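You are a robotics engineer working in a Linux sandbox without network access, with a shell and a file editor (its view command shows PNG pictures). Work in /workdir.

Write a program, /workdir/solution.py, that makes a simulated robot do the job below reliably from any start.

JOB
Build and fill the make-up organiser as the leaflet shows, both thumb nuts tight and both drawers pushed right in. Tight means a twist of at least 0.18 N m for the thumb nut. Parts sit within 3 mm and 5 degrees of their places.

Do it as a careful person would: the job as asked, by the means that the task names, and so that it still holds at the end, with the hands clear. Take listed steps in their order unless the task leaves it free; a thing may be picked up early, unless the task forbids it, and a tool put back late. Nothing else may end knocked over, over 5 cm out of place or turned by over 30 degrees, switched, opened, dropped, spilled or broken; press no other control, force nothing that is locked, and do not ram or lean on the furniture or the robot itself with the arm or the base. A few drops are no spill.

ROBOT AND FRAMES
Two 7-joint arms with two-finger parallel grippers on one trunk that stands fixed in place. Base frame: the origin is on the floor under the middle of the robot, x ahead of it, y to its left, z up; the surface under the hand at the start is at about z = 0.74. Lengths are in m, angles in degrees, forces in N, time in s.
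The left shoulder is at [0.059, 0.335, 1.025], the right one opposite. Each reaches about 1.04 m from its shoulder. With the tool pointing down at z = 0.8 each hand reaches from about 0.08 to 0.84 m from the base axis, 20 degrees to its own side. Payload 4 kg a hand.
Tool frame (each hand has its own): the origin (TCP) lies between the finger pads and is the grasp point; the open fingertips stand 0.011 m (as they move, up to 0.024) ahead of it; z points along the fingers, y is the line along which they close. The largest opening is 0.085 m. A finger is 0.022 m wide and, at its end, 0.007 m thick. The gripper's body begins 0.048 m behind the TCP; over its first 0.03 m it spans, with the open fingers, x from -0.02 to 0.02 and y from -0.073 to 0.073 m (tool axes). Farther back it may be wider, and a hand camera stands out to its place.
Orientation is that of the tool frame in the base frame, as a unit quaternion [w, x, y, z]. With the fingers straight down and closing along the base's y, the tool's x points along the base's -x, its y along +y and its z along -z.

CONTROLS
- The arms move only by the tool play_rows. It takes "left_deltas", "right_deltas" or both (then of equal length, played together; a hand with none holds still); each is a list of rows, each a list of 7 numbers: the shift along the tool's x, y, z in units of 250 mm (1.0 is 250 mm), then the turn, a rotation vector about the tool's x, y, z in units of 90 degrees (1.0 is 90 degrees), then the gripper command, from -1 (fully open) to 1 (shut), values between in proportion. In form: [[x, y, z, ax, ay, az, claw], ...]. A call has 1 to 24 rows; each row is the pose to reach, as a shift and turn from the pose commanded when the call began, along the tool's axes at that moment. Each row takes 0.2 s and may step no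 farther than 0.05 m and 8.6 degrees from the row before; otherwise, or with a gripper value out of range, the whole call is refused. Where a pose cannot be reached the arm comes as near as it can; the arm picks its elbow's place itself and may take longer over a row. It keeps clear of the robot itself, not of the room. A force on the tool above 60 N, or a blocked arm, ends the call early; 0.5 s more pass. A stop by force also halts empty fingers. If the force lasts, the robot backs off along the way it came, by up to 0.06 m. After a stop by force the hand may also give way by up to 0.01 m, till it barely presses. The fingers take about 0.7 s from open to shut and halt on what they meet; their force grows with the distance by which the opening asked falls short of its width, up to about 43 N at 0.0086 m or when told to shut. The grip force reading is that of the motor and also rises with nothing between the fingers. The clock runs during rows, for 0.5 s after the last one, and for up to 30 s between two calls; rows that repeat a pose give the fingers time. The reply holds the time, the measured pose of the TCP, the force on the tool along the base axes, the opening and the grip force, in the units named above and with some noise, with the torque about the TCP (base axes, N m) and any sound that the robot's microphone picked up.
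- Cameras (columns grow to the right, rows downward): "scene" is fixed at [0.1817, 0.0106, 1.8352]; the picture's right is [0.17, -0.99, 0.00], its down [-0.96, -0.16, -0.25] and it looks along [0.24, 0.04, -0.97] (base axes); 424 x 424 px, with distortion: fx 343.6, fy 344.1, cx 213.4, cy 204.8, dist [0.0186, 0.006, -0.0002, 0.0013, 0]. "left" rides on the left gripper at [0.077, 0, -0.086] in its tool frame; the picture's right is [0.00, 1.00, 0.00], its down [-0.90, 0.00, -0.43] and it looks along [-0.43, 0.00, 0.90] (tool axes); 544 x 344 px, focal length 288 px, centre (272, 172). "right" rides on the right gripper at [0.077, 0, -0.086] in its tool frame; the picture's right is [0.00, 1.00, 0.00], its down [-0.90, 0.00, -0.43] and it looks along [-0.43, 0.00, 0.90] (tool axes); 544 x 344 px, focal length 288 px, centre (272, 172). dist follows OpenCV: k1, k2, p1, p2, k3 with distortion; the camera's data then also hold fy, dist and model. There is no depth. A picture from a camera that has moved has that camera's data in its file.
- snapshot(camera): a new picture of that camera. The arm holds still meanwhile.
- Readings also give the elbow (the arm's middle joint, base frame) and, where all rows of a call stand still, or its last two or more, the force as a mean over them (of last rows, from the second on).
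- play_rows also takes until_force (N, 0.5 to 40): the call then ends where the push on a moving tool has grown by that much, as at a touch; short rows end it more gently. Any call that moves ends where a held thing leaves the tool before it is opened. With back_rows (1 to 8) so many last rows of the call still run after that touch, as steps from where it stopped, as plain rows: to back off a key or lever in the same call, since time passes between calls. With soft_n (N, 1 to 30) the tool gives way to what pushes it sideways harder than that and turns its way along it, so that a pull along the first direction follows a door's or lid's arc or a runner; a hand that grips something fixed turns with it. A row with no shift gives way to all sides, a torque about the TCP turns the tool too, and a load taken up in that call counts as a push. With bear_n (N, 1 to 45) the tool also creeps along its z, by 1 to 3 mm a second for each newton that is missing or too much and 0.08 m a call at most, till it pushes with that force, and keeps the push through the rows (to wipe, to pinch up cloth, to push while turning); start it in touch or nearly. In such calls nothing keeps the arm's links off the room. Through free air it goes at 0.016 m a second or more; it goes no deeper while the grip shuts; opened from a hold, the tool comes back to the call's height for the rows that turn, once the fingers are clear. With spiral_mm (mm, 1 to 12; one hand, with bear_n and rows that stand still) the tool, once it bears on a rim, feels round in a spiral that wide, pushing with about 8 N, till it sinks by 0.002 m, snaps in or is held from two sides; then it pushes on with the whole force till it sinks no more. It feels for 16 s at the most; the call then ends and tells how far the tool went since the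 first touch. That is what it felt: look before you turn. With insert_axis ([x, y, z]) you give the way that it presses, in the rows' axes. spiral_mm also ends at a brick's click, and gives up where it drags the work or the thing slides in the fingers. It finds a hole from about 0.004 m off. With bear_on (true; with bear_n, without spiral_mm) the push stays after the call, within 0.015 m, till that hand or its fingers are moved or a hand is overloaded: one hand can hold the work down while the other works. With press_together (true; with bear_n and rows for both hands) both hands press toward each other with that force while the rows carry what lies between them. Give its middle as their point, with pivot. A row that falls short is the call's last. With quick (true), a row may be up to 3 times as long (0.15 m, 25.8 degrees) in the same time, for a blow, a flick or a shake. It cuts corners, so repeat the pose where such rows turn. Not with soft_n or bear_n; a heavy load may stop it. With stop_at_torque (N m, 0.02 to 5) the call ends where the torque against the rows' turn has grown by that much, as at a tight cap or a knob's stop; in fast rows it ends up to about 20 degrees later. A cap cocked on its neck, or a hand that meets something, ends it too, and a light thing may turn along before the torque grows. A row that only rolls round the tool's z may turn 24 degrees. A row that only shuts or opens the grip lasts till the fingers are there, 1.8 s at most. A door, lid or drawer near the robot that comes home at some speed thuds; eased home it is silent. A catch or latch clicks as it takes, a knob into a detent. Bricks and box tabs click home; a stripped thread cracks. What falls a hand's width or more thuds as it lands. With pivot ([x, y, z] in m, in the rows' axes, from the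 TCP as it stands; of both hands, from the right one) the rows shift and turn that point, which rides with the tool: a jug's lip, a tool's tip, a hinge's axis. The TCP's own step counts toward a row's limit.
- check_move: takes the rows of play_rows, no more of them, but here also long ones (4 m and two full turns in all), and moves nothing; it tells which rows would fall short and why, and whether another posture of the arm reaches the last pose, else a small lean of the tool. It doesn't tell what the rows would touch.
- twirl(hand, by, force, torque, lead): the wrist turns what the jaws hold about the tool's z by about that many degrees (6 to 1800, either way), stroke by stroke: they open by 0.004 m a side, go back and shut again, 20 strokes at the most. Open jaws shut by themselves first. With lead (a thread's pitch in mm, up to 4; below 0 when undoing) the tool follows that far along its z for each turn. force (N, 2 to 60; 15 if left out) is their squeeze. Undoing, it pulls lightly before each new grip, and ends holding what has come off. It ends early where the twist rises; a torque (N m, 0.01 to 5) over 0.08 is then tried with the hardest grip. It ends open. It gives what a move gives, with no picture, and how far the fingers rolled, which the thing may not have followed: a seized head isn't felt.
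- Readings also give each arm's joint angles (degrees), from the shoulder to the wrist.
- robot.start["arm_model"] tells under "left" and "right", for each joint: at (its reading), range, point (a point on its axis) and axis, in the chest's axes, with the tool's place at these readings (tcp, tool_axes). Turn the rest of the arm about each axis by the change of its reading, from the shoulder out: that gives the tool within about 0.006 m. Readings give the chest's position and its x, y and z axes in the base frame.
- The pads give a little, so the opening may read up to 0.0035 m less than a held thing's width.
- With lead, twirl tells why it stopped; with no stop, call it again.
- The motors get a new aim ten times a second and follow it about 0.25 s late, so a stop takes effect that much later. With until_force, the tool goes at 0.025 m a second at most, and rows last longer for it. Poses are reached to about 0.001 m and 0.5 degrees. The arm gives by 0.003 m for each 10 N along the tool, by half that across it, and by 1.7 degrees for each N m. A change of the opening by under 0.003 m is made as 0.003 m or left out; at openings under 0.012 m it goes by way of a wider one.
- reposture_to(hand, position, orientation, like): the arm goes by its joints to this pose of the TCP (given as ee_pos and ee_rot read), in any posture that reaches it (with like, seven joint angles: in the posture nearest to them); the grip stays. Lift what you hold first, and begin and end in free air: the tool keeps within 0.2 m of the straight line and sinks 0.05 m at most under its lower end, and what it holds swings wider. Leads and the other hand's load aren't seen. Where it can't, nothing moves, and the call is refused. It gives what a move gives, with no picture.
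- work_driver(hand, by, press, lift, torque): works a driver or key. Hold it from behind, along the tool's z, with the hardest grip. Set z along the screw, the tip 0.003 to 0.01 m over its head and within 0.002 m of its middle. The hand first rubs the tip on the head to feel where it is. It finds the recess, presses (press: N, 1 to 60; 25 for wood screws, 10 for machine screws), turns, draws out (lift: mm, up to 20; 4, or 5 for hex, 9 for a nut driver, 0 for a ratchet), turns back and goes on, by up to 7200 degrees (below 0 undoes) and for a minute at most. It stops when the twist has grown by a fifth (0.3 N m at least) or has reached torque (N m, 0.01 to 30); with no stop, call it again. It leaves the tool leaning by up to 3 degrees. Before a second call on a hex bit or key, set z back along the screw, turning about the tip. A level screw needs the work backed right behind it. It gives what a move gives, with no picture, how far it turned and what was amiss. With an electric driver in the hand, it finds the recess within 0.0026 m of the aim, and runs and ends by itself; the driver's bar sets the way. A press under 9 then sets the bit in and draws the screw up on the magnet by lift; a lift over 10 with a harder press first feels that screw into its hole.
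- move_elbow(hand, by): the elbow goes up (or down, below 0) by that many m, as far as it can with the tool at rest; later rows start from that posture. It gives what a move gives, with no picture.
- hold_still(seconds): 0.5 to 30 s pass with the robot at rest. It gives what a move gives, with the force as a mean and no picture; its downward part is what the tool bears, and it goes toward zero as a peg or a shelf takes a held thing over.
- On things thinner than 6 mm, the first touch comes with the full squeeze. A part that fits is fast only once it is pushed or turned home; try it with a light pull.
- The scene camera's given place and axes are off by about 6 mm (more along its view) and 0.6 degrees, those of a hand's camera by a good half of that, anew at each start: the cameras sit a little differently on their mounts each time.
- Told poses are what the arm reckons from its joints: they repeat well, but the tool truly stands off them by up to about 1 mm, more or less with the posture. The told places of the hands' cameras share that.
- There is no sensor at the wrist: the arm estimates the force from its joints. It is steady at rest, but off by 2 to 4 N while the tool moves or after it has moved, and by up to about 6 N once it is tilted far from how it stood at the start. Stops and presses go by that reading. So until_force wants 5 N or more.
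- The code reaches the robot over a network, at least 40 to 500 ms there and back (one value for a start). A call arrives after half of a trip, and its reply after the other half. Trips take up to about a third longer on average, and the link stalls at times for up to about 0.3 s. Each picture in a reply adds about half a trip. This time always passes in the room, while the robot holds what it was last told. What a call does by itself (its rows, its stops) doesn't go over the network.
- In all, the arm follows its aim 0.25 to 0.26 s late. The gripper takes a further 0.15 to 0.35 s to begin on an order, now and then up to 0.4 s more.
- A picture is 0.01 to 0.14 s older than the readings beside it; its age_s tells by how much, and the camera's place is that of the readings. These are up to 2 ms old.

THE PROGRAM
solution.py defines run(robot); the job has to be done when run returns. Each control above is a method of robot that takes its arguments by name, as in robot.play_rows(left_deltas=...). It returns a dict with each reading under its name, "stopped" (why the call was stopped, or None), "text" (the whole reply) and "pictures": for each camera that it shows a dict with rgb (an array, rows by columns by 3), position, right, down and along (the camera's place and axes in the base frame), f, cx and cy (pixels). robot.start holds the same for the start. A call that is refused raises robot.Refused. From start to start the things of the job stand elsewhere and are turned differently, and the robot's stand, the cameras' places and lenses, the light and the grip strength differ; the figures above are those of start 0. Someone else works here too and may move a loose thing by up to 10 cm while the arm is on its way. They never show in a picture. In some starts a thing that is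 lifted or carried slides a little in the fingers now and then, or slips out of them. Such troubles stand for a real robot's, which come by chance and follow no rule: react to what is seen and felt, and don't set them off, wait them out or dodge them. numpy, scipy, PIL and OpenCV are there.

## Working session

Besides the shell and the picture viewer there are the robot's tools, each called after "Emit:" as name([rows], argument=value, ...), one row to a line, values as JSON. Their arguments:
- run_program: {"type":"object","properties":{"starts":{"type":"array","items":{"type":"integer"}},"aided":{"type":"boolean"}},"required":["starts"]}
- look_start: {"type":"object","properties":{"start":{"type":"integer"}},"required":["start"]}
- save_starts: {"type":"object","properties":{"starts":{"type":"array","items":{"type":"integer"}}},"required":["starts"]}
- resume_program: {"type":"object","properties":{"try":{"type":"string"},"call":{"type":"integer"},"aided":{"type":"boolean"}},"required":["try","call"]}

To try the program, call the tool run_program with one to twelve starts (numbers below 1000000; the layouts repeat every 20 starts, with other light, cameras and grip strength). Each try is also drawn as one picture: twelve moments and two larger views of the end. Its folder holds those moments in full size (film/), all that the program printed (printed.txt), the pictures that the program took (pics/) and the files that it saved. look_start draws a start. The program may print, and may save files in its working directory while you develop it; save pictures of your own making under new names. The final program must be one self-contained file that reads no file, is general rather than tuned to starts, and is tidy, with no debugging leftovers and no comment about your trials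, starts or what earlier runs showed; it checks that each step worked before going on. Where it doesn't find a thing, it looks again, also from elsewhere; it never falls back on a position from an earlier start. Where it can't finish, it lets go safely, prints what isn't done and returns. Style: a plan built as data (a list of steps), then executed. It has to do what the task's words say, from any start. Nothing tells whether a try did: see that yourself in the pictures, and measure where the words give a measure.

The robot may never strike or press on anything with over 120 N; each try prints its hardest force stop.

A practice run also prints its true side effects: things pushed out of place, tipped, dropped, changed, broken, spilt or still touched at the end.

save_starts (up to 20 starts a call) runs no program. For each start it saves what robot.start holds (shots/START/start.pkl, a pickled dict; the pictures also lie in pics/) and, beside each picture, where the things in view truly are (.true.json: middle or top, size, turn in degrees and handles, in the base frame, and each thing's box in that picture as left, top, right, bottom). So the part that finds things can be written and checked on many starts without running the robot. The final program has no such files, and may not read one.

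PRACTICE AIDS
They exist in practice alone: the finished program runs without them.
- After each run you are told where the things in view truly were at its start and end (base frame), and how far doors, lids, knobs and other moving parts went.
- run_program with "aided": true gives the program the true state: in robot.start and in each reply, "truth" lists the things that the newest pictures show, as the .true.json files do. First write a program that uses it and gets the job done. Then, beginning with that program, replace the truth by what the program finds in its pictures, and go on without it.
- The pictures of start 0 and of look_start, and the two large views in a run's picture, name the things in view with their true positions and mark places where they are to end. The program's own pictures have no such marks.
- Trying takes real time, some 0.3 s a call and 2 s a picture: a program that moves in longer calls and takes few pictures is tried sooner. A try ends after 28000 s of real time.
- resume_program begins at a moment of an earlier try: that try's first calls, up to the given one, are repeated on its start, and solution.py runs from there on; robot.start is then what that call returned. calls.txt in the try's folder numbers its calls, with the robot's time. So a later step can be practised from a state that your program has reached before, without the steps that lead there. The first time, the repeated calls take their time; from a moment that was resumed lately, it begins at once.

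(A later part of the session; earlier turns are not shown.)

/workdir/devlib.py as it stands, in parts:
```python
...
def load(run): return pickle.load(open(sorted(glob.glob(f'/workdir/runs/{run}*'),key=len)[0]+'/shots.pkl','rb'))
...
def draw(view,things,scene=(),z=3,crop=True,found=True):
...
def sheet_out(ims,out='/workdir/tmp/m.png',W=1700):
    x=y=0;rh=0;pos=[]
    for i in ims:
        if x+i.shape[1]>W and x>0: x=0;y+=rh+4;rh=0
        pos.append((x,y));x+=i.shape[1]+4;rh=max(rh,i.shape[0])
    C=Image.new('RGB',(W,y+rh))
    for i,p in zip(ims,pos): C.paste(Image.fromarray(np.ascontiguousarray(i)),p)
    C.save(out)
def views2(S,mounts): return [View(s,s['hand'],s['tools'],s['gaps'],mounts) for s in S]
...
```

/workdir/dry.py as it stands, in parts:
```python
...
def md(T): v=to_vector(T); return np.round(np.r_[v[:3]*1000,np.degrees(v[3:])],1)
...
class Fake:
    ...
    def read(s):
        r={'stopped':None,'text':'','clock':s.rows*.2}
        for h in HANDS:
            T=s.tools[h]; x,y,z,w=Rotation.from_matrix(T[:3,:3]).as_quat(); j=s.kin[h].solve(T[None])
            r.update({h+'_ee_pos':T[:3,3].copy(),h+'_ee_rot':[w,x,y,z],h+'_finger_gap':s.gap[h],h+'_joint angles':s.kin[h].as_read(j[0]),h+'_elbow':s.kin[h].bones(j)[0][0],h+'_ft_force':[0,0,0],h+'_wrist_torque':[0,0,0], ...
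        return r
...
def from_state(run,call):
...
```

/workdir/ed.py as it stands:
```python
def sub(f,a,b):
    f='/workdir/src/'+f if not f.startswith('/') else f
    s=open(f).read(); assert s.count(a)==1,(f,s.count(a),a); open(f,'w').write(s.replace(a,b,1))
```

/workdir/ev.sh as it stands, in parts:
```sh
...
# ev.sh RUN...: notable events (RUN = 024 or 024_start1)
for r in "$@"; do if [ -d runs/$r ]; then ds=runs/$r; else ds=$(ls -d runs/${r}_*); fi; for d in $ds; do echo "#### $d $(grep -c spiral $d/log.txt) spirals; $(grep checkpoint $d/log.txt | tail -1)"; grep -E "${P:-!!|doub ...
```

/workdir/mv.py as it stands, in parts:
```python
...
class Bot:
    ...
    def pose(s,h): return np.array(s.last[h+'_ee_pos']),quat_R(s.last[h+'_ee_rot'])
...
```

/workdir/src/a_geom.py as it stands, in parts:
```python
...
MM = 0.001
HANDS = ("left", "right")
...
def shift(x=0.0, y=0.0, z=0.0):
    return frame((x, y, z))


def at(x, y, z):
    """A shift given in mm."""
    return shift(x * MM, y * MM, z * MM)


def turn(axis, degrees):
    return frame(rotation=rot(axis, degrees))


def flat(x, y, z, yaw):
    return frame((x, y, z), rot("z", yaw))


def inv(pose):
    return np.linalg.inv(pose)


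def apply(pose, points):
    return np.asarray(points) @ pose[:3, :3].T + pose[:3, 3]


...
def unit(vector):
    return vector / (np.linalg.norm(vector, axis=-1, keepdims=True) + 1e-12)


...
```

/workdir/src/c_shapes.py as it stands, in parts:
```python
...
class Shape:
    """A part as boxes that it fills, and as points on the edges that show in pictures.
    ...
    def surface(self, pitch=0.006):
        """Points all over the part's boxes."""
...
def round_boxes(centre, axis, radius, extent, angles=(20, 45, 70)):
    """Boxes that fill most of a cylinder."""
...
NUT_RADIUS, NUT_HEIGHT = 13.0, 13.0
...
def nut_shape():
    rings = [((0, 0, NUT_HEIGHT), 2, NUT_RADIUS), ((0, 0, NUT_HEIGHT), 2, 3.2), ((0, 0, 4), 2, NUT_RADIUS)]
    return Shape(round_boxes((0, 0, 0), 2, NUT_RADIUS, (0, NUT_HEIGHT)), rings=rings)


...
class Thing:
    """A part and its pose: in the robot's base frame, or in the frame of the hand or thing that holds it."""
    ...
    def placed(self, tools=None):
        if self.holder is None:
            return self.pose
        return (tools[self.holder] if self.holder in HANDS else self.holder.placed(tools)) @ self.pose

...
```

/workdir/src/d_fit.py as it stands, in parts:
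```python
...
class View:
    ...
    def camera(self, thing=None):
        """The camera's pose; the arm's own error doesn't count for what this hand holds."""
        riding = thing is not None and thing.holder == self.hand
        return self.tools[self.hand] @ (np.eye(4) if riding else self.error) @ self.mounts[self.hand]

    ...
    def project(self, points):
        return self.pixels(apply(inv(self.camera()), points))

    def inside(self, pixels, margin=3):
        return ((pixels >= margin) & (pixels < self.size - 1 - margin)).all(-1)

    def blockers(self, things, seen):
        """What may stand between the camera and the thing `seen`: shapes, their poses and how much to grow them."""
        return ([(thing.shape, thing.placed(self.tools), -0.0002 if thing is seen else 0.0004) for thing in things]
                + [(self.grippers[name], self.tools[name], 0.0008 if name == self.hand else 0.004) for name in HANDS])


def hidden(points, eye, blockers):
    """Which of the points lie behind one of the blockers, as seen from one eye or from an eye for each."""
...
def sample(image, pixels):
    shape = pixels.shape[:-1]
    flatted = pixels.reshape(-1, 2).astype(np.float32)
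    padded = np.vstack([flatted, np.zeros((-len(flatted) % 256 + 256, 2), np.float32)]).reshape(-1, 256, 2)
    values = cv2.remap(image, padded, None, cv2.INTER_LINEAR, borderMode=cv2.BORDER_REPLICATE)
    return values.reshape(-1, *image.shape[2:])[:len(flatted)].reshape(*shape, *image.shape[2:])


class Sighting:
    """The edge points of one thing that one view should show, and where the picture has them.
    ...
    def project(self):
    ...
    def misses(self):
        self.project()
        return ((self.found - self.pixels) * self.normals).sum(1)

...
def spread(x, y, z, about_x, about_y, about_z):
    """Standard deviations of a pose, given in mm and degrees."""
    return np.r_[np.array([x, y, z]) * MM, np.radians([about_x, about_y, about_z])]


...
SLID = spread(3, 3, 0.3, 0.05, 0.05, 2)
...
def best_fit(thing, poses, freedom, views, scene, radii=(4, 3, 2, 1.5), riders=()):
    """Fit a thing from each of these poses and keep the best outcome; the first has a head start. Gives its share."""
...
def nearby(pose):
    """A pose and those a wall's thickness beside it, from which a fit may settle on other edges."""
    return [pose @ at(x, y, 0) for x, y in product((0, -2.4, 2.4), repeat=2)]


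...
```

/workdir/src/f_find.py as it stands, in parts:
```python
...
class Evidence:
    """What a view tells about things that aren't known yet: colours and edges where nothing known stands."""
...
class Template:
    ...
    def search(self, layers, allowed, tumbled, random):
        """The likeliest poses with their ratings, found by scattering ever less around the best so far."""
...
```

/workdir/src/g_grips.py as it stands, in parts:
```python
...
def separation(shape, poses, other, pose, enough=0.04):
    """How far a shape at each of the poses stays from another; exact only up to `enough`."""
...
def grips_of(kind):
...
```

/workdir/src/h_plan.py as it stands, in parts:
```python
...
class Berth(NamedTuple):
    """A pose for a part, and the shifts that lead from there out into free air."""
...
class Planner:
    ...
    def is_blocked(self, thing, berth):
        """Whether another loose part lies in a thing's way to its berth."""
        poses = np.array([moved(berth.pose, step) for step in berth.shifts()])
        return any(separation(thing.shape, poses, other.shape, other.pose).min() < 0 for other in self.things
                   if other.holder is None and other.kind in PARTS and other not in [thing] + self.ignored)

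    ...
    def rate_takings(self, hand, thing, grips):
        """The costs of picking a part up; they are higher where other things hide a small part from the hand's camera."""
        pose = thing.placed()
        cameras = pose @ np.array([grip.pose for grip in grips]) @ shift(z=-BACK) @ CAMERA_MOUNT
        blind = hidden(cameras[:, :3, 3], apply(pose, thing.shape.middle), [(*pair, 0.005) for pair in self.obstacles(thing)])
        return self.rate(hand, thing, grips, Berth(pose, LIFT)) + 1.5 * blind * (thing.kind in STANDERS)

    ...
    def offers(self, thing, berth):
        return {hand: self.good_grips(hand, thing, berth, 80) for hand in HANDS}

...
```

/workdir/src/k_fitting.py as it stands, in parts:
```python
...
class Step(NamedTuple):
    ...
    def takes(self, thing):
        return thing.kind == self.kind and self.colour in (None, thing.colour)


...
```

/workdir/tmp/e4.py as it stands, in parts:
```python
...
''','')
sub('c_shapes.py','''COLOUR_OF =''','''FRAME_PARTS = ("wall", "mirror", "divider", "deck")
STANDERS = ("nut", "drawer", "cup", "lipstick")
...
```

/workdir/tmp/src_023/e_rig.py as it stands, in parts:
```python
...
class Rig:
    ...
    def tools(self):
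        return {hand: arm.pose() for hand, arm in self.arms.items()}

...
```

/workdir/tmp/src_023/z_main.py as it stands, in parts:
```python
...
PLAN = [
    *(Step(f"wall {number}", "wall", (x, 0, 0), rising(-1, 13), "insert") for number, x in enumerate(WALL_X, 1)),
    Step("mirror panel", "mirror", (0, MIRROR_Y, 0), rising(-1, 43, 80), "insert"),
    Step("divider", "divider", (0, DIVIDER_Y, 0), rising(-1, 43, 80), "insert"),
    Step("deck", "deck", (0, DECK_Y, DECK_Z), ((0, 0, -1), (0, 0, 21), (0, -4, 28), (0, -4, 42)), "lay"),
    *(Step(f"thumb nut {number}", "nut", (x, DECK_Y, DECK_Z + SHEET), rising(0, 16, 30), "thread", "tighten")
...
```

View /workdir/runs/024_start3/film.png

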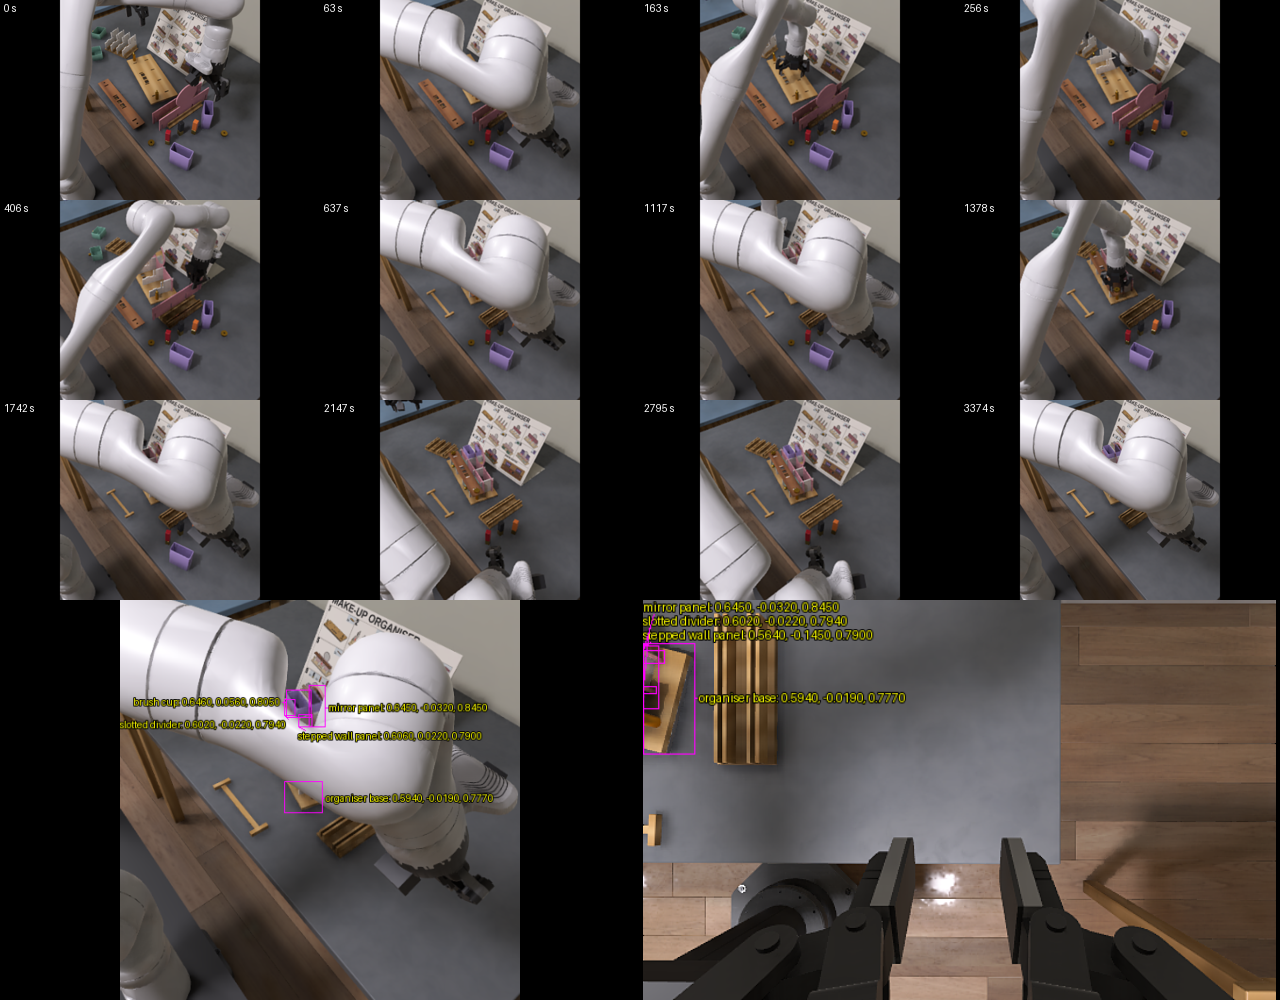

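```bash
cd /workdir && sed -n 1,200p dry.py | cut -c1-250; cat t58.py | cut -c1-250; cat exp_lib.py | cut -c1-250
```

```text
"""dry.py N...  kinematic dry run of the plan on layout N (tmp/worldN.pkl);  dry.py RUN:CALL from a checkpoint"""
import glob,pickle,sys,time,traceback
for f in sorted(glob.glob('/workdir/src/*.py')): exec(compile(open(f).read(),f,'exec'),globals())
np.set_printoptions(precision=2,suppress=True,linewidth=180)
DEV={}; VERB='-v' in sys.argv; OUT=[]
def log(*a):
    if a[0]=='!! trouble' and OUT[-1:]!=['[%s]'%a[1]]: OUT.append('[%s]'%a[1])
    if VERB: print(*a)
def md(T): v=to_vector(T); return np.round(np.r_[v[:3]*1000,np.degrees(v[3:])],1)
def called(*a): pass
def pictured(*a): pass
def checkpoint(job,tag): log('==',tag)
def fit(freedom,*a,**k): return {t:1.0 for t in freedom}
def locate(*a,**k): return 1,1
def seems_gone(*a): return False
def in_sight(*a): return True
def relocate(*a): return True
class Fake:
    class Refused(Exception): pass
    def __init__(s,model,tools):
        s.model=model; s.tools=dict(tools); s.gap={h:.085 for h in HANDS}; s.width={h:0 for h in HANDS}; s.kin={h:Kinematics(model,h) for h in HANDS}; s.rows=0
        s.start={**model,**s.read()}
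    def read(s):
        r={'stopped':None,'text':'','clock':s.rows*.2}
        for h in HANDS:
            T=s.tools[h]; x,y,z,w=Rotation.from_matrix(T[:3,:3]).as_quat(); j=s.kin[h].solve(T[None])
            r.update({h+'_ee_pos':T[:3,3].copy(),h+'_ee_rot':[w,x,y,z],h+'_finger_gap':s.gap[h],h+'_joint angles':s.kin[h].as_read(j[0]),h+'_elbow':s.kin[h].bones(j)[0][0],h+'_ft_force':[0,0,0],h+'_wrist_torque':[0,0,0],h+'_finger_force':0})
        return r
    def play_rows(s,**k):
        for h in HANDS:
            if h+'_deltas' in k:
                R=np.array(k[h+'_deltas']); s.rows+=len(R)+3
                P=[np.eye(4)]+[from_vector(np.r_[r[:3]*.25,r[3:6]*np.pi/2]) for r in R]
                for a,b in zip(P,P[1:]):
                    d,an=apart(a,b)
                    if d>.05 or an>8.6 and not (d<.005 and an<24): raise s.Refused('step %.3f %.1f'%(d,an))
                s.tools[h]=s.tools[h]@P[-1]; s.gap[h]=(1-R[-1,6])/2*.085 or s.width[h]
        return s.read()
    def hold_still(s,**k): s.rows+=3; return s.read()
    def move_elbow(s,**k): return s.read()
    def twirl(s,hand,**k): s.gap[hand]=.035; return {**s.read(),'stopped':'torque asked'}
    def snapshot(s,camera):
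        C=s.tools[camera]@CAMERA_MOUNT; s.rows+=2
        return {'pictures':{camera:dict(rgb=np.zeros((8,8,3)),f=288,cx=272,cy=172,position=C[:3,3],right=C[:3,0],down=C[:3,1],along=C[:3,2])}}
def note(x): OUT.append(x); log('##',x)
def spy(cls,name,fn):
    old=getattr(cls,name)
    def new(self,*a,**k):
        return fn(old,self,*a,**k)
    setattr(cls,name,new)
def _grasp(old,self,hand,thing,grip,*a,**k):
    self.rig.robot.width[hand]=grip.width*MM; note(hand[0].upper()+thing.kind[:2]); return old(self,hand,thing,grip,*a,**k)
def _watch(old,self,*a,**k):
    r=old(self,*a,**k)
    if not r: note('(blind)')
    return r
spy(Job,'release',lambda old,self,hand,*a:(old(self,hand,*a),self.rig.robot.width.update({hand:0}))[0]); spy(Job,'grasp',_grasp); spy(Job,'watch',_watch)
spy(Job,'hand_over',lambda old,self,*a:(note('(over)'),old(self,*a))[1]); spy(Job,'set_down',lambda old,self,*a:(note('(down)'),old(self,*a))[1])
if os.path.exists('/workdir/dry_patch.py') if (os:=__import__('os')) else 0: exec(open('/workdir/dry_patch.py').read())
MODEL=pickle.load(open('/workdir/shots/0/start.pkl','rb')); MODEL={k:MODEL[k] for k in ('arm_model','chest position')}
def from_state(run,call):
    st=pickle.load(open(sorted(glob.glob(f'/workdir/runs/{run}*'),key=len)[0]+'/states.pkl','rb'))[int(call)]
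    job=Job(Fake(st['model'],{h:shift(*o)@aim for h,(o,aim,c) in st['arms'].items()}))
    job.things+=[Thing(k,p,c) for k,c,p,h in st['things']]
    for t,(k,c,p,h) in zip(job.things,st['things']): t.holder=job.things[h] if isinstance(h,int) else h
    job.base=job.things[0]; job.planner.level=job.base.pose[2,3]-.016; e=st['extra']; job.holds={h:Hold(Grip(*g),p) for h,(g,p,s) in e['holds'].items()} if 'doubted' in e else {}; job.planner.area=e['area']; job.seated={k:Fitting(job,'left',p,job.thi
    for h in HANDS:
        if job.load(h): job.rig.robot.width[h]=job.rig.robot.gap[h]=job.holds[h].grip.width*MM; job.arms[h].claw=1
    job.rig.call('hold_still'); return job
def from_layout(n):
    job=Job(Fake(MODEL,{h:overhead(.42,.58*(1 if h=='left' else -1)) for h in HANDS})); rack=None
    for k,c,p in pickle.load(open(f'/workdir/tmp/world{n}.pkl','rb')):
        if k not in('wall','mirror','divider'): d=TABLE+rests_of(k)[0][2,3]-p[2,3]
        p=shift(z=d)@p; t=Thing(k,p,c); job.things.append(t)
        if 'rack' in k: rack=t
        if k in('wall','mirror','divider'): t.holder,t.pose=rack,inv(rack.pose)@p
        if k=='deck': job.things.append(Thing('deck rest',p@shift(z=-.011)))
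    job.base=job.things[0]; job.planner.level=job.base.pose[2,3]-.016; job.planner.area=cv2.convexHull(np.array([t.placed()[:2,3] for t in job.things],np.float32)); return job
if __name__=='__main__':
    for a in sys.argv[1:]:
        if a[0]=='-': continue
        job=from_state(*a.split(':')) if ':' in a else from_layout(int(a)); OUT.clear(); t0=time.time()
        for step in PLAN:
            if step.name in job.seated: continue
            try: job.carry_out([step])
            except Trouble as e:
                note('!!%s'%(step.name))
                if VERB: traceback.print_exc()
                t=next((t for t in job.things if t.holder in HANDS),None) or next(t for t in job.things if t.kind==step.kind and t.holder is not job.base and step.colour in (None,t.colour))
                t.holder,t.pose=job.base,at(*step.seat); job.seated[step.name]=Fitting(job,'left',step,t,np.eye(4))
                for h in HANDS: job.rig.robot.tools[h]=job.arms[h].aim=overhead(.42,.58*(1 if h=='left' else -1))
                job.rig.call('hold_still')
        print(a,' '.join(OUT),'%.0fs/%.0fs'%(time.time()-t0,job.rig.robot.rows*.2),flush=True)
import sys; B=sys.argv[1:]; sys.argv=['x']
exec(open('t39.py').read().split("if __name__=='__main__':\n  N")[0])
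for spec in B:
    name,ri,seed=spec.split(':'); job,step,t,n=case(name,int(ri),int(seed)); P=job.planner; g=grips_of(t.kind)
    berth = Berth(job.base.pose @ at(*step.seat), np.array(step.way) * MM @ job.base.pose[:3, :3].T)
    print(spec,'layout',n,md(t.pose),'in base',md(inv(job.base.pose)@t.pose)[:3],{o.kind:round(1000*separation(t.shape,t.pose[None],o.shape,o.placed())[0]) for o in job.things if o is not t and separation(t.shape,t.pose[None],o.shape,o.placed())[0]<.
    print('   takes',[np.isfinite(P.rate_takings(h,t,g)).sum() for h in HANDS],'offers',[len(v) for v in P.offers(t,berth).values()])
    def quitter(x): raise KeyError
    job.doubt=quitter
    try: job.carry_out([step])
    except (Trouble,KeyError): pass
    print('   ',' '.join(OUT[:12]))


import pickle, time, zlib, base64, traceback
np.set_printoptions(suppress=True, linewidth=200, precision=2)
DEV = dict(calls=0, shots=[], job=None, log=[], t0=time.time(), states={})
def log(*a):
    line = ' '.join(str(x) for x in a); DEV['log'].append(line)
    with open('log.txt', 'a') as f: f.write('%d| %s\n' % (DEV['calls'], line))
def md(T):
    v = to_vector(T); return np.round(np.r_[v[:3] * 1000, np.degrees(v[3:])], 2)
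def called(rig, control, arguments):
    DEV['calls'] += 1; r = rig.readings
    notes = [l for l in r['text'].split('\n') if l.strip() and not l.startswith(('left_', 'right_', 'chest', 'clock', 'left joints', 'right joints'))]
    h = arguments.get('hand') or ('left' if 'left_deltas' in arguments else 'right' if 'right_deltas' in arguments else None)
    with open('calls.log', 'a') as f:
        f.write('%d %.1f %s %s %s' % (DEV['calls'], r['clock'], control, h, {k: (len(v) if 'deltas' in k else v) for k, v in arguments.items() if k not in ('hand', 'position', 'orientation', 'like')}))
        if h: f.write(' p%s F%s M%s g%s/%s q%s' % (np.round(np.array(r[h + '_ee_pos']) * 1000, 1).tolist(), r[h + '_ft_force'], r[h + '_wrist_torque'], r[h + '_finger_gap'], r[h + '_finger_force'], [round(q) for q in r[h + '_joint angles']]))
        f.write(' %s %s\n' % (r['stopped'] or '', notes or ''))
    if notes and not all('touch' in n or 'commanded pose lies' in n for n in notes): log('   note', control, h, r['stopped'], notes)
def frozen(things):
    return [(t.kind, t.colour, t.pose.copy(), things.index(t.holder) if isinstance(t.holder, Thing) else t.holder) for t in things]
def pictured(views):
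    for v in views:
        DEV['calls'] += 1
        DEV['shots'].append(dict(rgb=v.rgb.astype(np.uint8), f=v.focal, cx=v.centre[0] + .5, cy=v.centre[1] + .5, hand=v.hand, tools=v.tools, gaps=v.gaps, call=DEV['calls'], mounts=dict(v.mounts), things=frozen(DEV['job'].things) if DEV['job'] else [
def checkpoint(job, tag):
    DEV['states'][DEV['calls']] = dict(tag=tag, things=frozen(job.things), mounts=dict(job.rig.mounts), arms={h: (a.offset, a.aim, a.claw) for h, a in job.rig.arms.items()}, model=DEV['model'], extra=job.memory())
    log('== checkpoint', tag, 'clock', job.rig.readings['clock'], 'real %.0f' % (time.time() - DEV['t0']))
def save():
    pickle.dump(DEV['shots'], open('shots.pkl', 'wb')); pickle.dump(DEV['states'], open('states.pkl', 'wb'))
```

```bash
cd /workdir && cat > t61.py <<'E'
import sys; B=sys.argv[1:]; sys.argv=['x']
exec(open('dry.py').read().split("if __name__=='__main__':")[0])
for spec in B:
    run,call,name=spec.split(':'); job=from_state(run,call); P=job.planner; step=next(s for s in PLAN if s.name==name)
    t=[t for t in job.things if step.takes(t) and t.holder is None][-1]; g=grips_of(t.kind)
    berth = Berth(job.base.pose @ at(*step.seat), np.array(step.way) * MM @ job.base.pose[:3, :3].T)
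    print(spec,'in base',md(inv(job.base.pose)@t.pose),{o.kind:round(1000*separation(t.shape,t.pose[None],o.shape,o.placed())[0]) for o in job.things if o is not t and separation(t.shape,t.pose[None],o.shape,o.placed())[0]<.03})
    print('   grips',len(g),'takes',[np.isfinite(P.rate_takings(h,t,g)).sum() for h in HANDS],'offers',[len(v) for v in P.offers(t,berth).values()],'blocked',P.is_blocked(t,berth))
    for o in job.things:
        if o is not t and separation(t.shape,t.pose[None],o.shape,o.placed(),.15)[0]<.12:
            P.ignored=[o]; n=[np.isfinite(P.rate_takings(h,t,g)).sum() for h in HANDS]
            if sum(n): print('   without',o.kind,n)
    P.ignored=[o for o in job.things]; print('   alone',[np.isfinite(P.rate_takings(h,t,g)).sum() for h in HANDS])
E
OMP_NUM_THREADS=1 python t61.py "024_start5:190:wall 4" "024_start10:194:wall 4" 024_start2:313:deck 024_start5:453:deck "024_start7:420:thumb nut 2"; awk -F'|' '$1+0>=852 && $1+0<=905' runs/024_start9/log.txt | grep -v -E 'checkpoint|note|mouth' | sed -e 's/  */ /g' -e 's/\[ /[/g' | cut -c1-150 | head -24
```

```text
024_start5:190:wall 4 in base [-155.   126.9   -3.8   24.5   88.7  -39.3] {'base': 0, 'wall': 15}
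   grips 414 takes [np.int64(0), np.int64(0)] offers [24, 9] blocked False
   without base [np.int64(4), np.int64(0)]
   without wall [np.int64(8), np.int64(0)]
   alone [np.int64(22), np.int64(0)]
024_start10:194:wall 4 in base [-81.9  78.    0.9   1.3  86.8 -22.2] {'base': 0, 'leaflet': 2, 'wall': -1}
   grips 414 takes [np.int64(0), np.int64(0)] offers [34, 36] blocked False
   without leaflet [np.int64(3), np.int64(0)]
   alone [np.int64(30), np.int64(2)]
024_start2:313:deck in base [ -46.6 -166.8   -8.4    0.6   24.9  176.6] {'deck rest': -1}
   grips 504 takes [np.int64(0), np.int64(0)] offers [80, 80] blocked False
   alone [np.int64(0), np.int64(0)]
024_start5:453:deck in base [-41.4 -86.8  -6.1  15.8   0.1   0.2] {'base': -2, 'deck rest': -5, 'wall': -1}
   grips 504 takes [np.int64(0), np.int64(0)] offers [80, 80] blocked False
   without base [np.int64(10), np.int64(10)]
   without deck rest [np.int64(8), np.int64(0)]
   alone [np.int64(46), np.int64(34)]
024_start7:420:thumb nut 2 in base [-273.5  -26.1  -15.3   -0.2   -0.   -88.8] {'panel rack': -1}
   grips 120 takes [np.int64(0), np.int64(0)] offers [24, 24] blocked False
   without panel rack [np.int64(8), np.int64(40)]
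   alone [np.int64(9), np.int64(41)]
852| !! trouble the left arm was stopped: stopped in row 3 (left hand): the held thing left the tool; the commanded pose is now the measured one
853| doubt cup purple
866| below 0.35 [0.26 -2.37 -15.56 -2.02 0.36 -1.09]
866| located False 0.63 0.95 [639.66 -37.15 740.01 -0. 0. -177.72]
869| refind cup [639.29 -36.38 741.14 -0.31 0.17 -177.73] moved [9.02 -9.31 -29.6 -0.08 -0.18 2.61]
875| refit cup 0.84 [0.38 0.29 0.12 0. 0.07 -0.04]
879| refit cup 0.96 [0.28 0.2 0.04 0.03 0.1 0.2 ]
880| grasp left cup err [0.53 0.19 0.45 -0.18 -0.22 -0.11] gap 0.0365 36 [2.77 0. 106.72 179.32 0. -15.69]
883| measure cup 1 0.93 held [0.17 -0.2 1.22 0.01 -0.66 -0.07] 0.0365
889| base 0.41 [0.15 0.16 0.42 -0.08 -0.05 0.36]
889| doubt base pine
890| !! trouble the base isn't where it was
903| below 0.37 [0.71 1.63 -0.15 -0.04 -0.05 0.35]
903| located False 0.26 0.84 [523.28 109.66 755.99 -0.01 0. -91.87]
903| refind base [523.28 109.66 755.99 -0.01 0. -91.87] moved [-39.43 3.03 0.54 -0.09 0.01 6.64]
```

```bash
cd /workdir && awk '$1>=843 && $1<=856' runs/024_start9/calls.log | cut -c1-175; grep " base " runs/024_start9/log.txt | awk -F'|' '$1+0>780 && $1+0<890' | cut -c1-80; OMP_NUM_THREADS=1 python mv2.py 024_start9:846b 024_start9:850b 024_start9:858b 024_start9:862b
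```

```text
843 1957.6 play_rows left {'left_deltas': 20} p[675.2, 157.8, 964.0] F[0.3, 1.8, -0.4] M[-0.24, -0.02, -0.03] g0.0499/0.1 q[14, 42, -3, 61, 2, 68, 122]  
844 1959.9 play_rows left {'left_deltas': 7} p[638.0, -48.2, 894.6] F[0.1, 2.2, -0.6] M[-0.25, -0.16, -0.09] g0.0499/0.1 q[33, 54, -7, 49, 13, 69, 139]  
845 1961.1 hold_still None {'seconds': 0.5}  
847 1962.4 play_rows left {'left_deltas': 1} p[637.9, -43.8, 889.6] F[-0.7, 0.8, 1.0] M[-0.1, -0.2, 0.02] g0.0499/0.0 q[33, 54, -7, 51, 13, 68, 140]  
848 1965.0 play_rows left {'left_deltas': 9, 'until_force': 8} p[644.7, -43.9, 846.0] F[0.3, 1.1, 0.6] M[-0.12, -0.05, 0.03] g0.0499/0.0 q[32, 57, -7, 52, 14, 63, 139]  
849 1966.2 hold_still None {'seconds': 0.5}  
851 1968.4 play_rows left {'left_deltas': 1} p[644.4, -44.1, 846.6] F[0.3, 1.0, 0.7] M[-0.12, -0.04, 0.04] g0.0365/29.0 q[32, 57, -7, 52, 14, 63, 139]  
852 1970.0 play_rows left {'left_deltas': 3} p[644.5, -44.1, 877.2] F[-0.3, 1.5, 0.6] M[-0.19, -0.17, 0.07] g0.0/22.3 q[32, 56, -8, 50, 13, 67, 140] stopped in row 3 (left han
853 1971.7 hold_still None {'seconds': 1}  
854 1972.6 play_rows left {'left_deltas': 3} p[642.7, -44.3, 884.4] F[0.9, 1.7, 0.9] M[-0.24, 0.08, -0.05] g0.0/22.4 q[32, 55, -8, 50, 13, 68, 140] stopped in row 1 (left hand
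855 1977.5 play_rows left {'left_deltas': 20} p[505.7, 520.7, 1080.3] F[-0.5, 0.1, 0.8] M[0.06, -0.21, 0.06] g0.0/22.7 q[-21, 13, 15, 89, -20, 66, 83]  
856 1979.6 play_rows left {'left_deltas': 7} p[385.8, 582.0, 1107.5] F[-1.0, 0.3, -0.6] M[-0.06, -0.2, 0.04] g0.0/22.2 q[-29, 0, 24, 100, -23, 65, 60]  
889|    base 0.41 [ 0.15  0.16  0.42 -0.08 -0.05  0.36]
889|    doubt base pine
```

View /workdir/tmp/m.png

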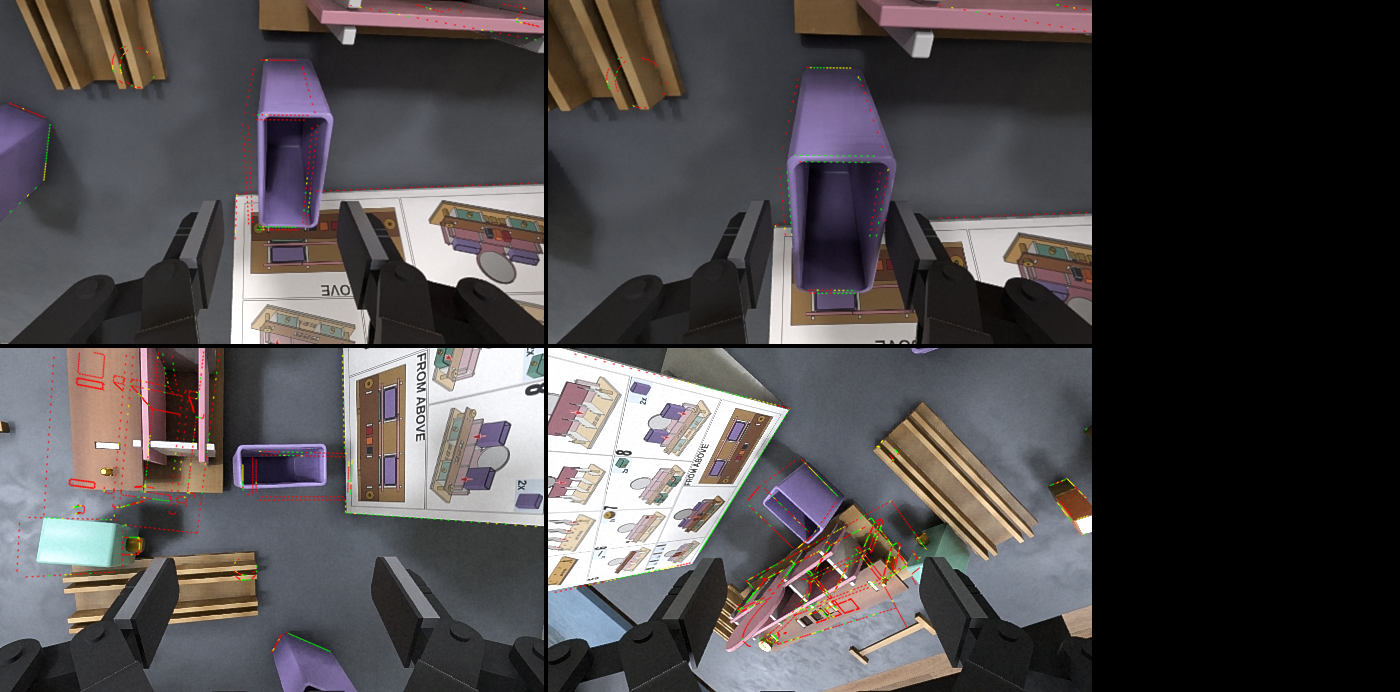

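```bash
cd /workdir && for s in 0 1 2 4 6 7 8 9 11; do grep -E "mouth|refind (cup|drawer)|other way" runs/024_start$s/log.txt | sed -e 's/  */ /g' -e 's/\[ /[/g' -e 's/ *\]/]/g' -e 's/moved.*//' | awk -v s=$s '/mouth/{ if (abs($6)<0.7 || 1) a=a" ("$3" "$4" "$5" z"$6" "$8")"; next} {if (a ~ /z-?0\.[0-6]/) print s,$1,$3,a; a=""} function abs(x){return x<0?-x:x}'; done | cut -c1-260
```

```text
0 688| cup  (1 0.52 0.36 z0.0 0.06) (1 0.55 0.49 z0.0 -0.03) (-1 0.79 0.22 z-0.0 0.42)
1 809| cup  (1 0.37 0.33 z1.0 0.6) (1 0.4 0.33 z1.0 0.61) (1 0.45 0.34 z1.0 0.43) (1 0.46 0.34 z1.0 0.36) (1 0.49 0.2 z0.6 0.27) (1 0.77 0.29 z0.6 1.24) (1 0.78 0.2 z0.6 0.66)
2 505| drawer  (1 0.38 0.32 z0.0 0.25) (1 0.57 0.43 z0.0 0.33) (-1 0.83 0.23 z-0.0 -0.04)
4 1315| cup  (1 0.76 0.12 z1.0 1.29) (1 0.76 0.12 z1.0 1.31) (1 0.77 0.12 z1.0 1.34) (1 0.33 0.43 z0.4 0.08) (1 0.35 0.49 z0.4 0.09) (1 0.67 0.55 z0.4 0.44) (1 0.9 0.57 z0.4 0.76) (1 0.62 0.45 z0.4 0.23) (1 0.33 0.43 z0.4 0.11) (1 0.69 0.46 z0.4 0.17) (1 0.98 
6 754| cup  (1 0.53 0.37 z-0.0 0.12) (1 0.38 0.42 z-0.0 0.1) (-1 0.68 0.21 z0.0 0.28)
8 1267| cup  (1 0.91 0.09 z1.0 0.42) (1 0.64 0.31 z1.0 0.63) (1 0.91 0.09 z1.0 0.81) (1 0.66 0.32 z1.0 0.73) (1 0.91 0.09 z1.0 0.8) (1 0.7 0.34 z1.0 0.71) (1 0.9 0.09 z1.0 0.85) (1 0.71 0.34 z1.0 0.66) (1 0.9 0.09 z1.0 0.48) (1 0.9 0.09 z1.0 0.48) (-1 0.57 0.2
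8 1289| cup  (-1 0.4 0.38 z-0.0 -0.17) (1 0.6 0.21 z0.0 0.13)
9 678| drawer  (1 0.76 0.23 z0.0 0.17)
9 819| cup  (1 0.73 0.52 z0.0 -0.05) (-1 0.68 0.22 z-0.0 0.35)
9 1111| drawer  (1 0.84 0.27 z1.0 0.34) (1 0.85 0.28 z1.0 0.38) (1 0.54 0.38 z0.2 0.02) (1 0.93 0.31 z0.2 0.05)
```

```bash
cd /workdir && cat > t62.py <<'E'
from devlib import *
def world(s):
    th=[Thing(k,p,c) for k,c,p,h in s['things']]
    for t,(k,c,p,h) in zip(th,s['things']): t.holder=th[h] if isinstance(h,int) else h
    return th
def shape(r,h):
    rings=[((0,0,13),2,13),((0,0,13),2,3.2),((0,0,h),2,13),((0,0,0),2,r),((0,0,0),2,3.2)]
    return Shape(round_boxes((0,0,0),2,13,(h,13))+round_boxes((0,0,0),2,r,(0,h)),rings=rings)
S=load('024_start1'); ss=[s for s in S if s['call'] in (368,372)]; th=world(next(s for s in S if s['call']==372)); V=views2(ss,ss[0]['mounts'])
t=min((t for t in th if t.kind=='nut'),key=lambda t:np.linalg.norm(t.placed(V[0].tools)[:3,3]-V[0].tools[V[0].hand][:3,3])); p0=t.pose@at(0,0,13)@turn('y',180)
for h in (3.5,4,4.5):
  for r in (6,6.5,7,7.5):
    t.shape=shape(r,h); sh=best_fit(t,nearby(p0),SLID,V,th); m=np.concatenate([(s.search(2),s.misses()[s.strength>0])[1] for s in [Sighting(t,v,th) for v in V]]); print(h,r,round(sh,2),round(np.abs(m).mean(),2),end=' | ')
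  print()
t.shape=shape(7,4); best_fit(t,nearby(p0),SLID,V,th); sheet_out([draw(v,[t],th,z=5) for v in V],W=1200)
E
OMP_NUM_THREADS=1 python t62.py
```

```text
3.5 6 0.71 0.85 | 3.5 6.5 0.87 0.78 | 3.5 7 0.91 0.8 | 3.5 7.5 0.82 0.5 | 
4 6 0.69 0.89 | 4 6.5 0.88 0.79 | 4 7 0.92 0.83 | 4 7.5 0.89 0.72 | 
4.5 6 0.68 0.86 | 4.5 6.5 0.83 0.92 | 4.5 7 0.94 0.91 | 4.5 7.5 0.81 0.97 | 
```

View /workdir/tmp/m.png

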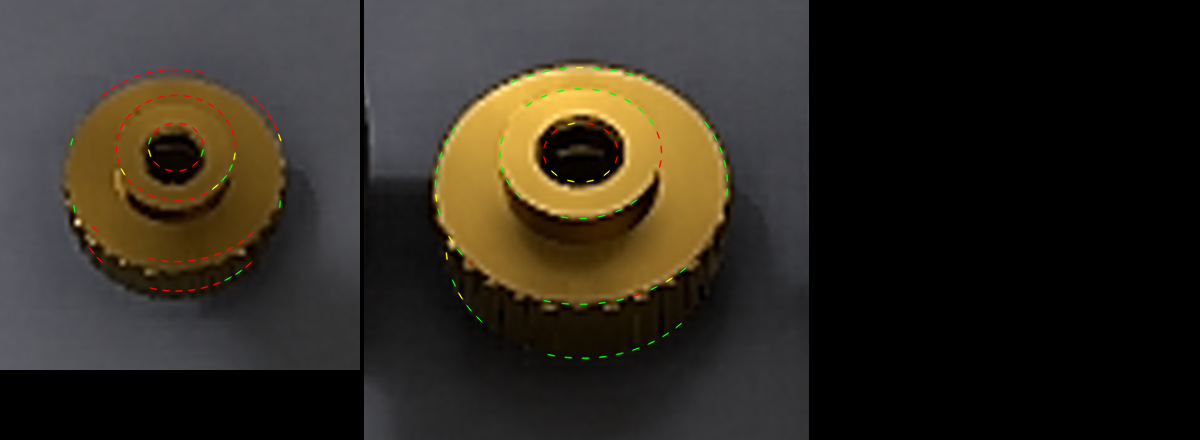

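```bash
cd /workdir && cat > t63.py <<'E'
from devlib import *
def world(s):
    th=[Thing(k,p,c) for k,c,p,h in s['things']]
    for t,(k,c,p,h) in zip(th,s['things']): t.holder=th[h] if isinstance(h,int) else h
    return th
import matplotlib; matplotlib.use('Agg'); import matplotlib.pyplot as plt
fig,ax=plt.subplots(3,4,figsize=(14,8))
for n in range(12):
    S=load(f'024_start{n}'); D={'nut':[],'panel rack':[],'base':[],'deck':[]}
    for s in S[20::3]:
        th=world(s); v=views2([s],s['mounts'])[0]; ev=Evidence(v,[])
        for t in th:
            if t.kind in D and t.holder not in HANDS and s['call']<330:
                P=t.shape.surface(.003 if t.kind=='nut' else .011); 
                if t.kind=='nut': P=P[(np.hypot(*P[:,:2].T)<.011)&(np.hypot(*P[:,:2].T)>.005)&(P[:,2]>.012)]
                else: P=P[(np.abs(P[:,:2])<t.shape.high[:2]-.004).all(1)]
                P=apply(t.placed(v.tools),P); px=v.project(P); ok=v.inside(px)&(apply(inv(v.camera()),P)[:,2]>.05)
                if ok.any(): ok[ok]=~hidden(P[ok],v.camera()[:3,3],[(a,b,g if g<0 else .003) for a,b,g in v.blockers(th,t)])
                if ok.any(): D[t.kind].append(np.c_[sample(ev.hue,px[ok]),sample(ev.saturation,px[ok])])
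    a=ax.flat[n]
    for k,c in (('deck','r'),('base','g'),('panel rack','b'),('nut','k')):
        if D[k]: X=np.vstack(D[k]); X=X[np.random.permutation(len(X))[:700]]; a.plot(X[:,0],X[:,1],c+'.',ms=1.5)
    a.set_xlim(35,100); a.set_ylim(0,.8); a.grid()
plt.tight_layout(); plt.savefig('tmp/m.png',dpi=80)
E
OMP_NUM_THREADS=1 python t63.py 2>&1 | tail -3
```

```text
    import matplotlib; matplotlib.use('Agg'); import matplotlib.pyplot as plt
    ^^^^^^^^^^^^^^^^^
ModuleNotFoundError: No module named 'matplotlib'
```

View /workdir/tmp/m.png

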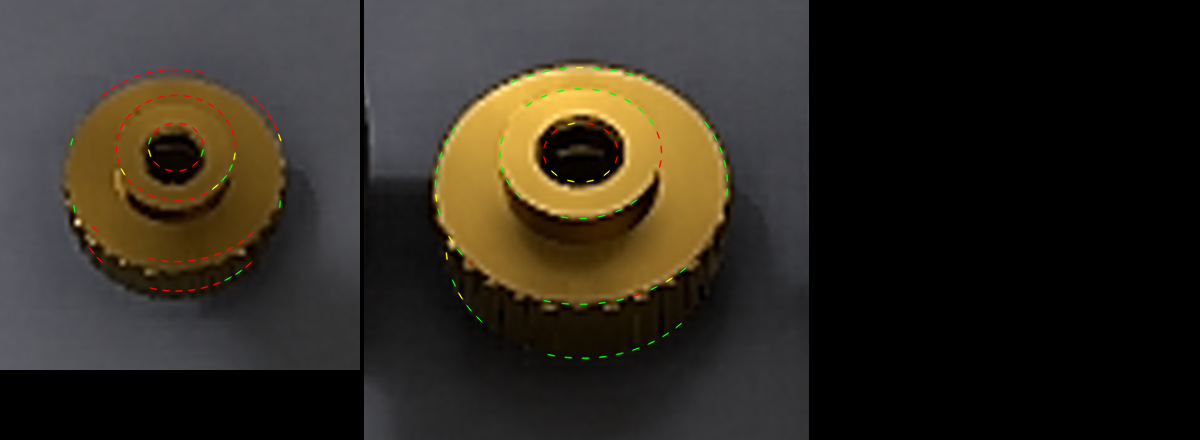

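```bash
cd /workdir && sed -i -e '/matplotlib/d' -e '/^fig/d' -e '/a=ax.flat/,$d' t63.py && cat >> t63.py <<'E'
    out=[]
    for k in ('nut','panel rack','base'):
        X=np.vstack(D[k]); q=(10,50,90) if k=='nut' else (3,50,97); out.append('%s h%s s%s'%(k[:4],np.percentile(X[:,0],q).round().astype(int),(100*np.percentile(X[:,1],q)).round().astype(int)))
    print(n,' | '.join(out))
E
OMP_NUM_THREADS=1 python t63.py 2>&1 | tail -12
```

```text
0 nut h[71 73 79] s[ 3 33 39] | pane h[ 22  62 270] s[ 1 20 31] | base h[58 64 72] s[11 20 45]
1 nut h[68 70 71] s[39 40 40] | pane h[56 62 67] s[10 23 31] | base h[61 65 75] s[10 21 49]
2 nut h[54 67 71] s[22 33 42] | pane h[59 64 69] s[11 22 29] | base h[60 65 77] s[11 18 44]
3 nut h[70 71 71] s[35 40 41] | pane h[23 63 66] s[13 23 30] | base h[59 65 72] s[11 20 47]
4 nut h[72 77 90] s[16 30 38] | pane h[59 63 65] s[13 23 32] | base h[60 64 73] s[11 20 48]
5 nut h[71 72 72] s[37 40 43] | pane h[55 62 64] s[17 24 34] | base h[60 64 70] s[14 22 50]
6 nut h[69 71 76] s[32 36 42] | pane h[59 64 72] s[14 23 35] | base h[60 65 74] s[11 19 47]
7 nut h[70 71 73] s[18 25 30] | pane h[57 63 65] s[14 23 30] | base h[61 65 71] s[13 22 50]
8 nut h[63 70 72] s[38 40 41] | pane h[59 64 71] s[14 21 28] | base h[61 65 75] s[11 18 46]
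9 nut h[69 71 75] s[13 22 33] | pane h[59 63 66] s[15 23 31] | base h[59 64 71] s[11 20 49]
10 nut h[69 71 71] s[26 36 38] | pane h[56 63 64] s[18 23 29] | base h[61 65 71] s[ 9 20 46]
11 nut h[71 73 84] s[ 5 30 39] | pane h[59 63 67] s[12 22 33] | base h[59 64 71] s[12 20 48]
```

```bash
cd /workdir && cp -r src tmp/src_024 && python - <<'E'
from ed import sub
sub('c_shapes.py','''    rings = [((0, 0, NUT_HEIGHT), 2, NUT_RADIUS), ((0, 0, NUT_HEIGHT), 2, 3.2), ((0, 0, 4), 2, NUT_RADIUS)]
    return Shape(round_boxes((0, 0, 0), 2, NUT_RADIUS, (0, NUT_HEIGHT)), rings=rings)''','''    """A knurled disc with a collar below it."""
    rings = [((0, 0, z), 2, radius) for z, radius in ((NUT_HEIGHT, NUT_RADIUS), (NUT_HEIGHT, 3.2), (4, NUT_RADIUS), (0, 7), (0, 3.6))]
    return Shape(round_boxes((0, 0, 0), 2, NUT_RADIUS, (4, NUT_HEIGHT)) + round_boxes((0, 0, 0), 2, 7, (0, 4)), rings=rings)''')
E
cat > t64.py <<'E'
from devlib import *
def world(s):
    th=[Thing(k,p,c) for k,c,p,h in s['things']]
    for t,(k,c,p,h) in zip(th,s['things']): t.holder=th[h] if isinstance(h,int) else h
    return th
def upturn(t): return shift(z=t.shape.high[2]) @ turn("y", 180)
def tally(t,V,th):
    h=[]
    for v in V:
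        s=Sighting(t,v,th)
        if len(s.points): s.search(max(1.5,round(3*s.grain)/2)); h+=list((np.abs(s.misses())<s.grain)&(s.strength>0))
    return int(np.sum(h)),len(h)-int(np.sum(h))
C={}
def test(run,call,kind,truth):
    S=C.get(run) or load(run); C[run]=S; i=min(range(len(S)),key=lambda i:abs(S[i]['call']-call)); s=S[i]; th=world(next((x for x in S[i:] if x['call']>s['call']),s) if 0 else s); V=views2([s],s['mounts']); v=V[0]
    t=min((t for t in th if t.kind==kind),key=lambda t:np.linalg.norm(t.placed(v.tools)[:3,3]-v.tools[v.hand][:3,3])); p=t.pose; out=[]
    fac=unit(v.camera()[:3,3]-apply(t.placed(v.tools),t.shape.middle))@t.placed(v.tools)[:3,2]
    for q in (p,p@upturn(t))[::truth]:
        best_fit(t,nearby(q),spread(3,3,2,1.5,1.5,2),V,th); out.append(tally(t,V,th))
    d=(out[0][0]-out[0][1])-(out[1][0]-out[1][1])
    print(run[4:],call,kind,'d%.2f f%+.1f'%(np.linalg.norm(v.camera()[:3,3]-apply(t.placed(v.tools),t.shape.middle)),fac*truth),out,d,'' if d>0 else 'WRONG',flush=True)
if __name__=='__main__':
  for a in sys.argv[1:]:
    r,k,tr,*cs=a.split(':')
    for c in cs: test('024_start'+r if len(r)<3 else r,int(c),k,int(tr))
E
for s in 3 4 8 0 2 6; do grep -E "refit (nut|drawer|cup)|refind (nut|drawer|cup)" runs/024_start$s/log.txt | awk -v s=$s '{ if ($2=="refind") printf "(%s*) ",$3; else printf "%s%s:%s ",$1,substr($3,1,1),$4} END {print " <- " s}' | cut -c1-520; done; OMP_NUM_THREADS=1 python t64.py 1:nut:-1:352:368:372 9:drawer:-1:682:686:690
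```

```text
356|n:0.75 360|n:0.91 (nut*) 387|n:0.8 391|n:0.64 484|n:0.78 488|n:0.9 532|d:0.05 (drawer*) 553|d:0.92 557|d:0.91 (drawer*) 583|d:0.87 587|d:0.59 634|d:0.78 638|d:0.85 684|c:0.81 688|c:0.9 716|c:0.89 720|c:0.89  <- 3
333|n:0.91 337|n:0.98 (nut*) 361|n:0.96 365|n:0.89 400|n:0.72 404|n:0.7 733|n:0.98 737|n:0.97 (nut*) (nut*) 822|n:0.13 (nut*) 838|n:0.19 (nut*) 853|n:0.18 (nut*) 870|n:0.26 (nut*) 886|n:0.59 890|n:0.66 (nut*) 909|n:0.57 913|n:0.61 (nut*) 932|n:0.05 (nut*) 948|n:0.1 (nut*) 965|n:0.74 969|n:0.17 (nut*) (nut*) 1044|d:0.85 1048|d:0.76 1091|d:0.9 1095|d:0.85 (drawer*) 1124|d:0.9 1128|d:0.74 1172|c:0.86 1176|c:0.81 (cup*) 1207|c:0.9 1211|c:0.8 1236|c:0.97 1240|c:0.86 (cup*) 1319|c:0.82 1323|c:0.78  <- 4
321|n:0.92 325|n:0.97 (nut*) 370|n:0.69 374|n:0.82 607|n:0.94 611|n:0.91 (nut*) 637|n:0.69 641|n:0.6 996|d:0.81 1000|d:0.73 (drawer*) 1028|d:0.83 (drawer*) 1050|d:0.82 1054|d:0.78 (drawer*) 1077|d:0.56 1081|d:0.74 1126|d:0.85 1130|d:0.76 (drawer*) 1160|d:0.68 1164|d:0.72 1206|c:0.78 1210|c:0.81 1238|c:0.76 1242|c:0.69 (cup*) 1270|c:0.61 1274|c:0.48 (cup*) 1293|c:0.77 1297|c:0.82 1309|c:0.56 1320|c:0.61 1333|c:0.54 1337|c:0.68 1353|c:0.72 1357|c:0.64  <- 8
400|n:0.96 404|n:0.98 (nut*) 429|n:0.98 433|n:0.98 480|n:0.92 484|n:1.0 (nut*) 512|n:0.98 516|n:1.0 560|d:0.68 564|d:0.84 608|d:0.68 612|d:0.77 658|c:0.8 662|c:0.83 (cup*) 692|c:0.79 696|c:0.77 708|c:0.91 712|c:0.82 739|c:0.9 743|c:0.85 (cup*) 772|c:0.86 776|c:0.73  <- 0
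427|d:0.85 431|d:0.84 475|d:0.82 479|d:0.88 (drawer*) 510|d:0.88 514|d:0.91 558|c:0.93 562|c:0.83 (cup*) 592|c:0.97 596|c:0.85 621|c:0.88 625|c:0.86  <- 2
338|n:0.98 342|n:0.95 (nut*) 369|n:0.84 373|n:0.8 391|n:0.63 395|n:0.7 411|n:0.64 415|n:0.63 430|n:0.73 434|n:0.69 479|n:0.96 483|n:0.95 (nut*) (nut*) (nut*) (nut*) (nut*) (nut*) (nut*) (nut*) (nut*) (nut*) (nut*) (nut*) 630|d:0.92 634|d:0.8 677|d:0.81 681|d:0.78 725|c:0.68 729|c:0.78 (cup*) 760|c:0.71 764|c:0.69 783|c:0.77 787|c:0.86 814|c:0.95 818|c:0.79  <- 6
start1 352 nut d0.14 f-1.0 [(55, 6), (24, 10)] 35 
start1 368 nut d0.18 f-0.9 [(71, 6), (40, 9)] 34 
start1 372 nut d0.13 f-0.8 [(82, 2), (46, 16)] 50 
start9 682 drawer d0.19 f-0.4 [(99, 34), (119, 53)] -1 WRONG
start9 686 drawer d0.14 f-0.5 [(86, 39), (85, 100)] 62 
start9 690 drawer d0.14 f-0.5 [(72, 36), (68, 97)] 65 
```

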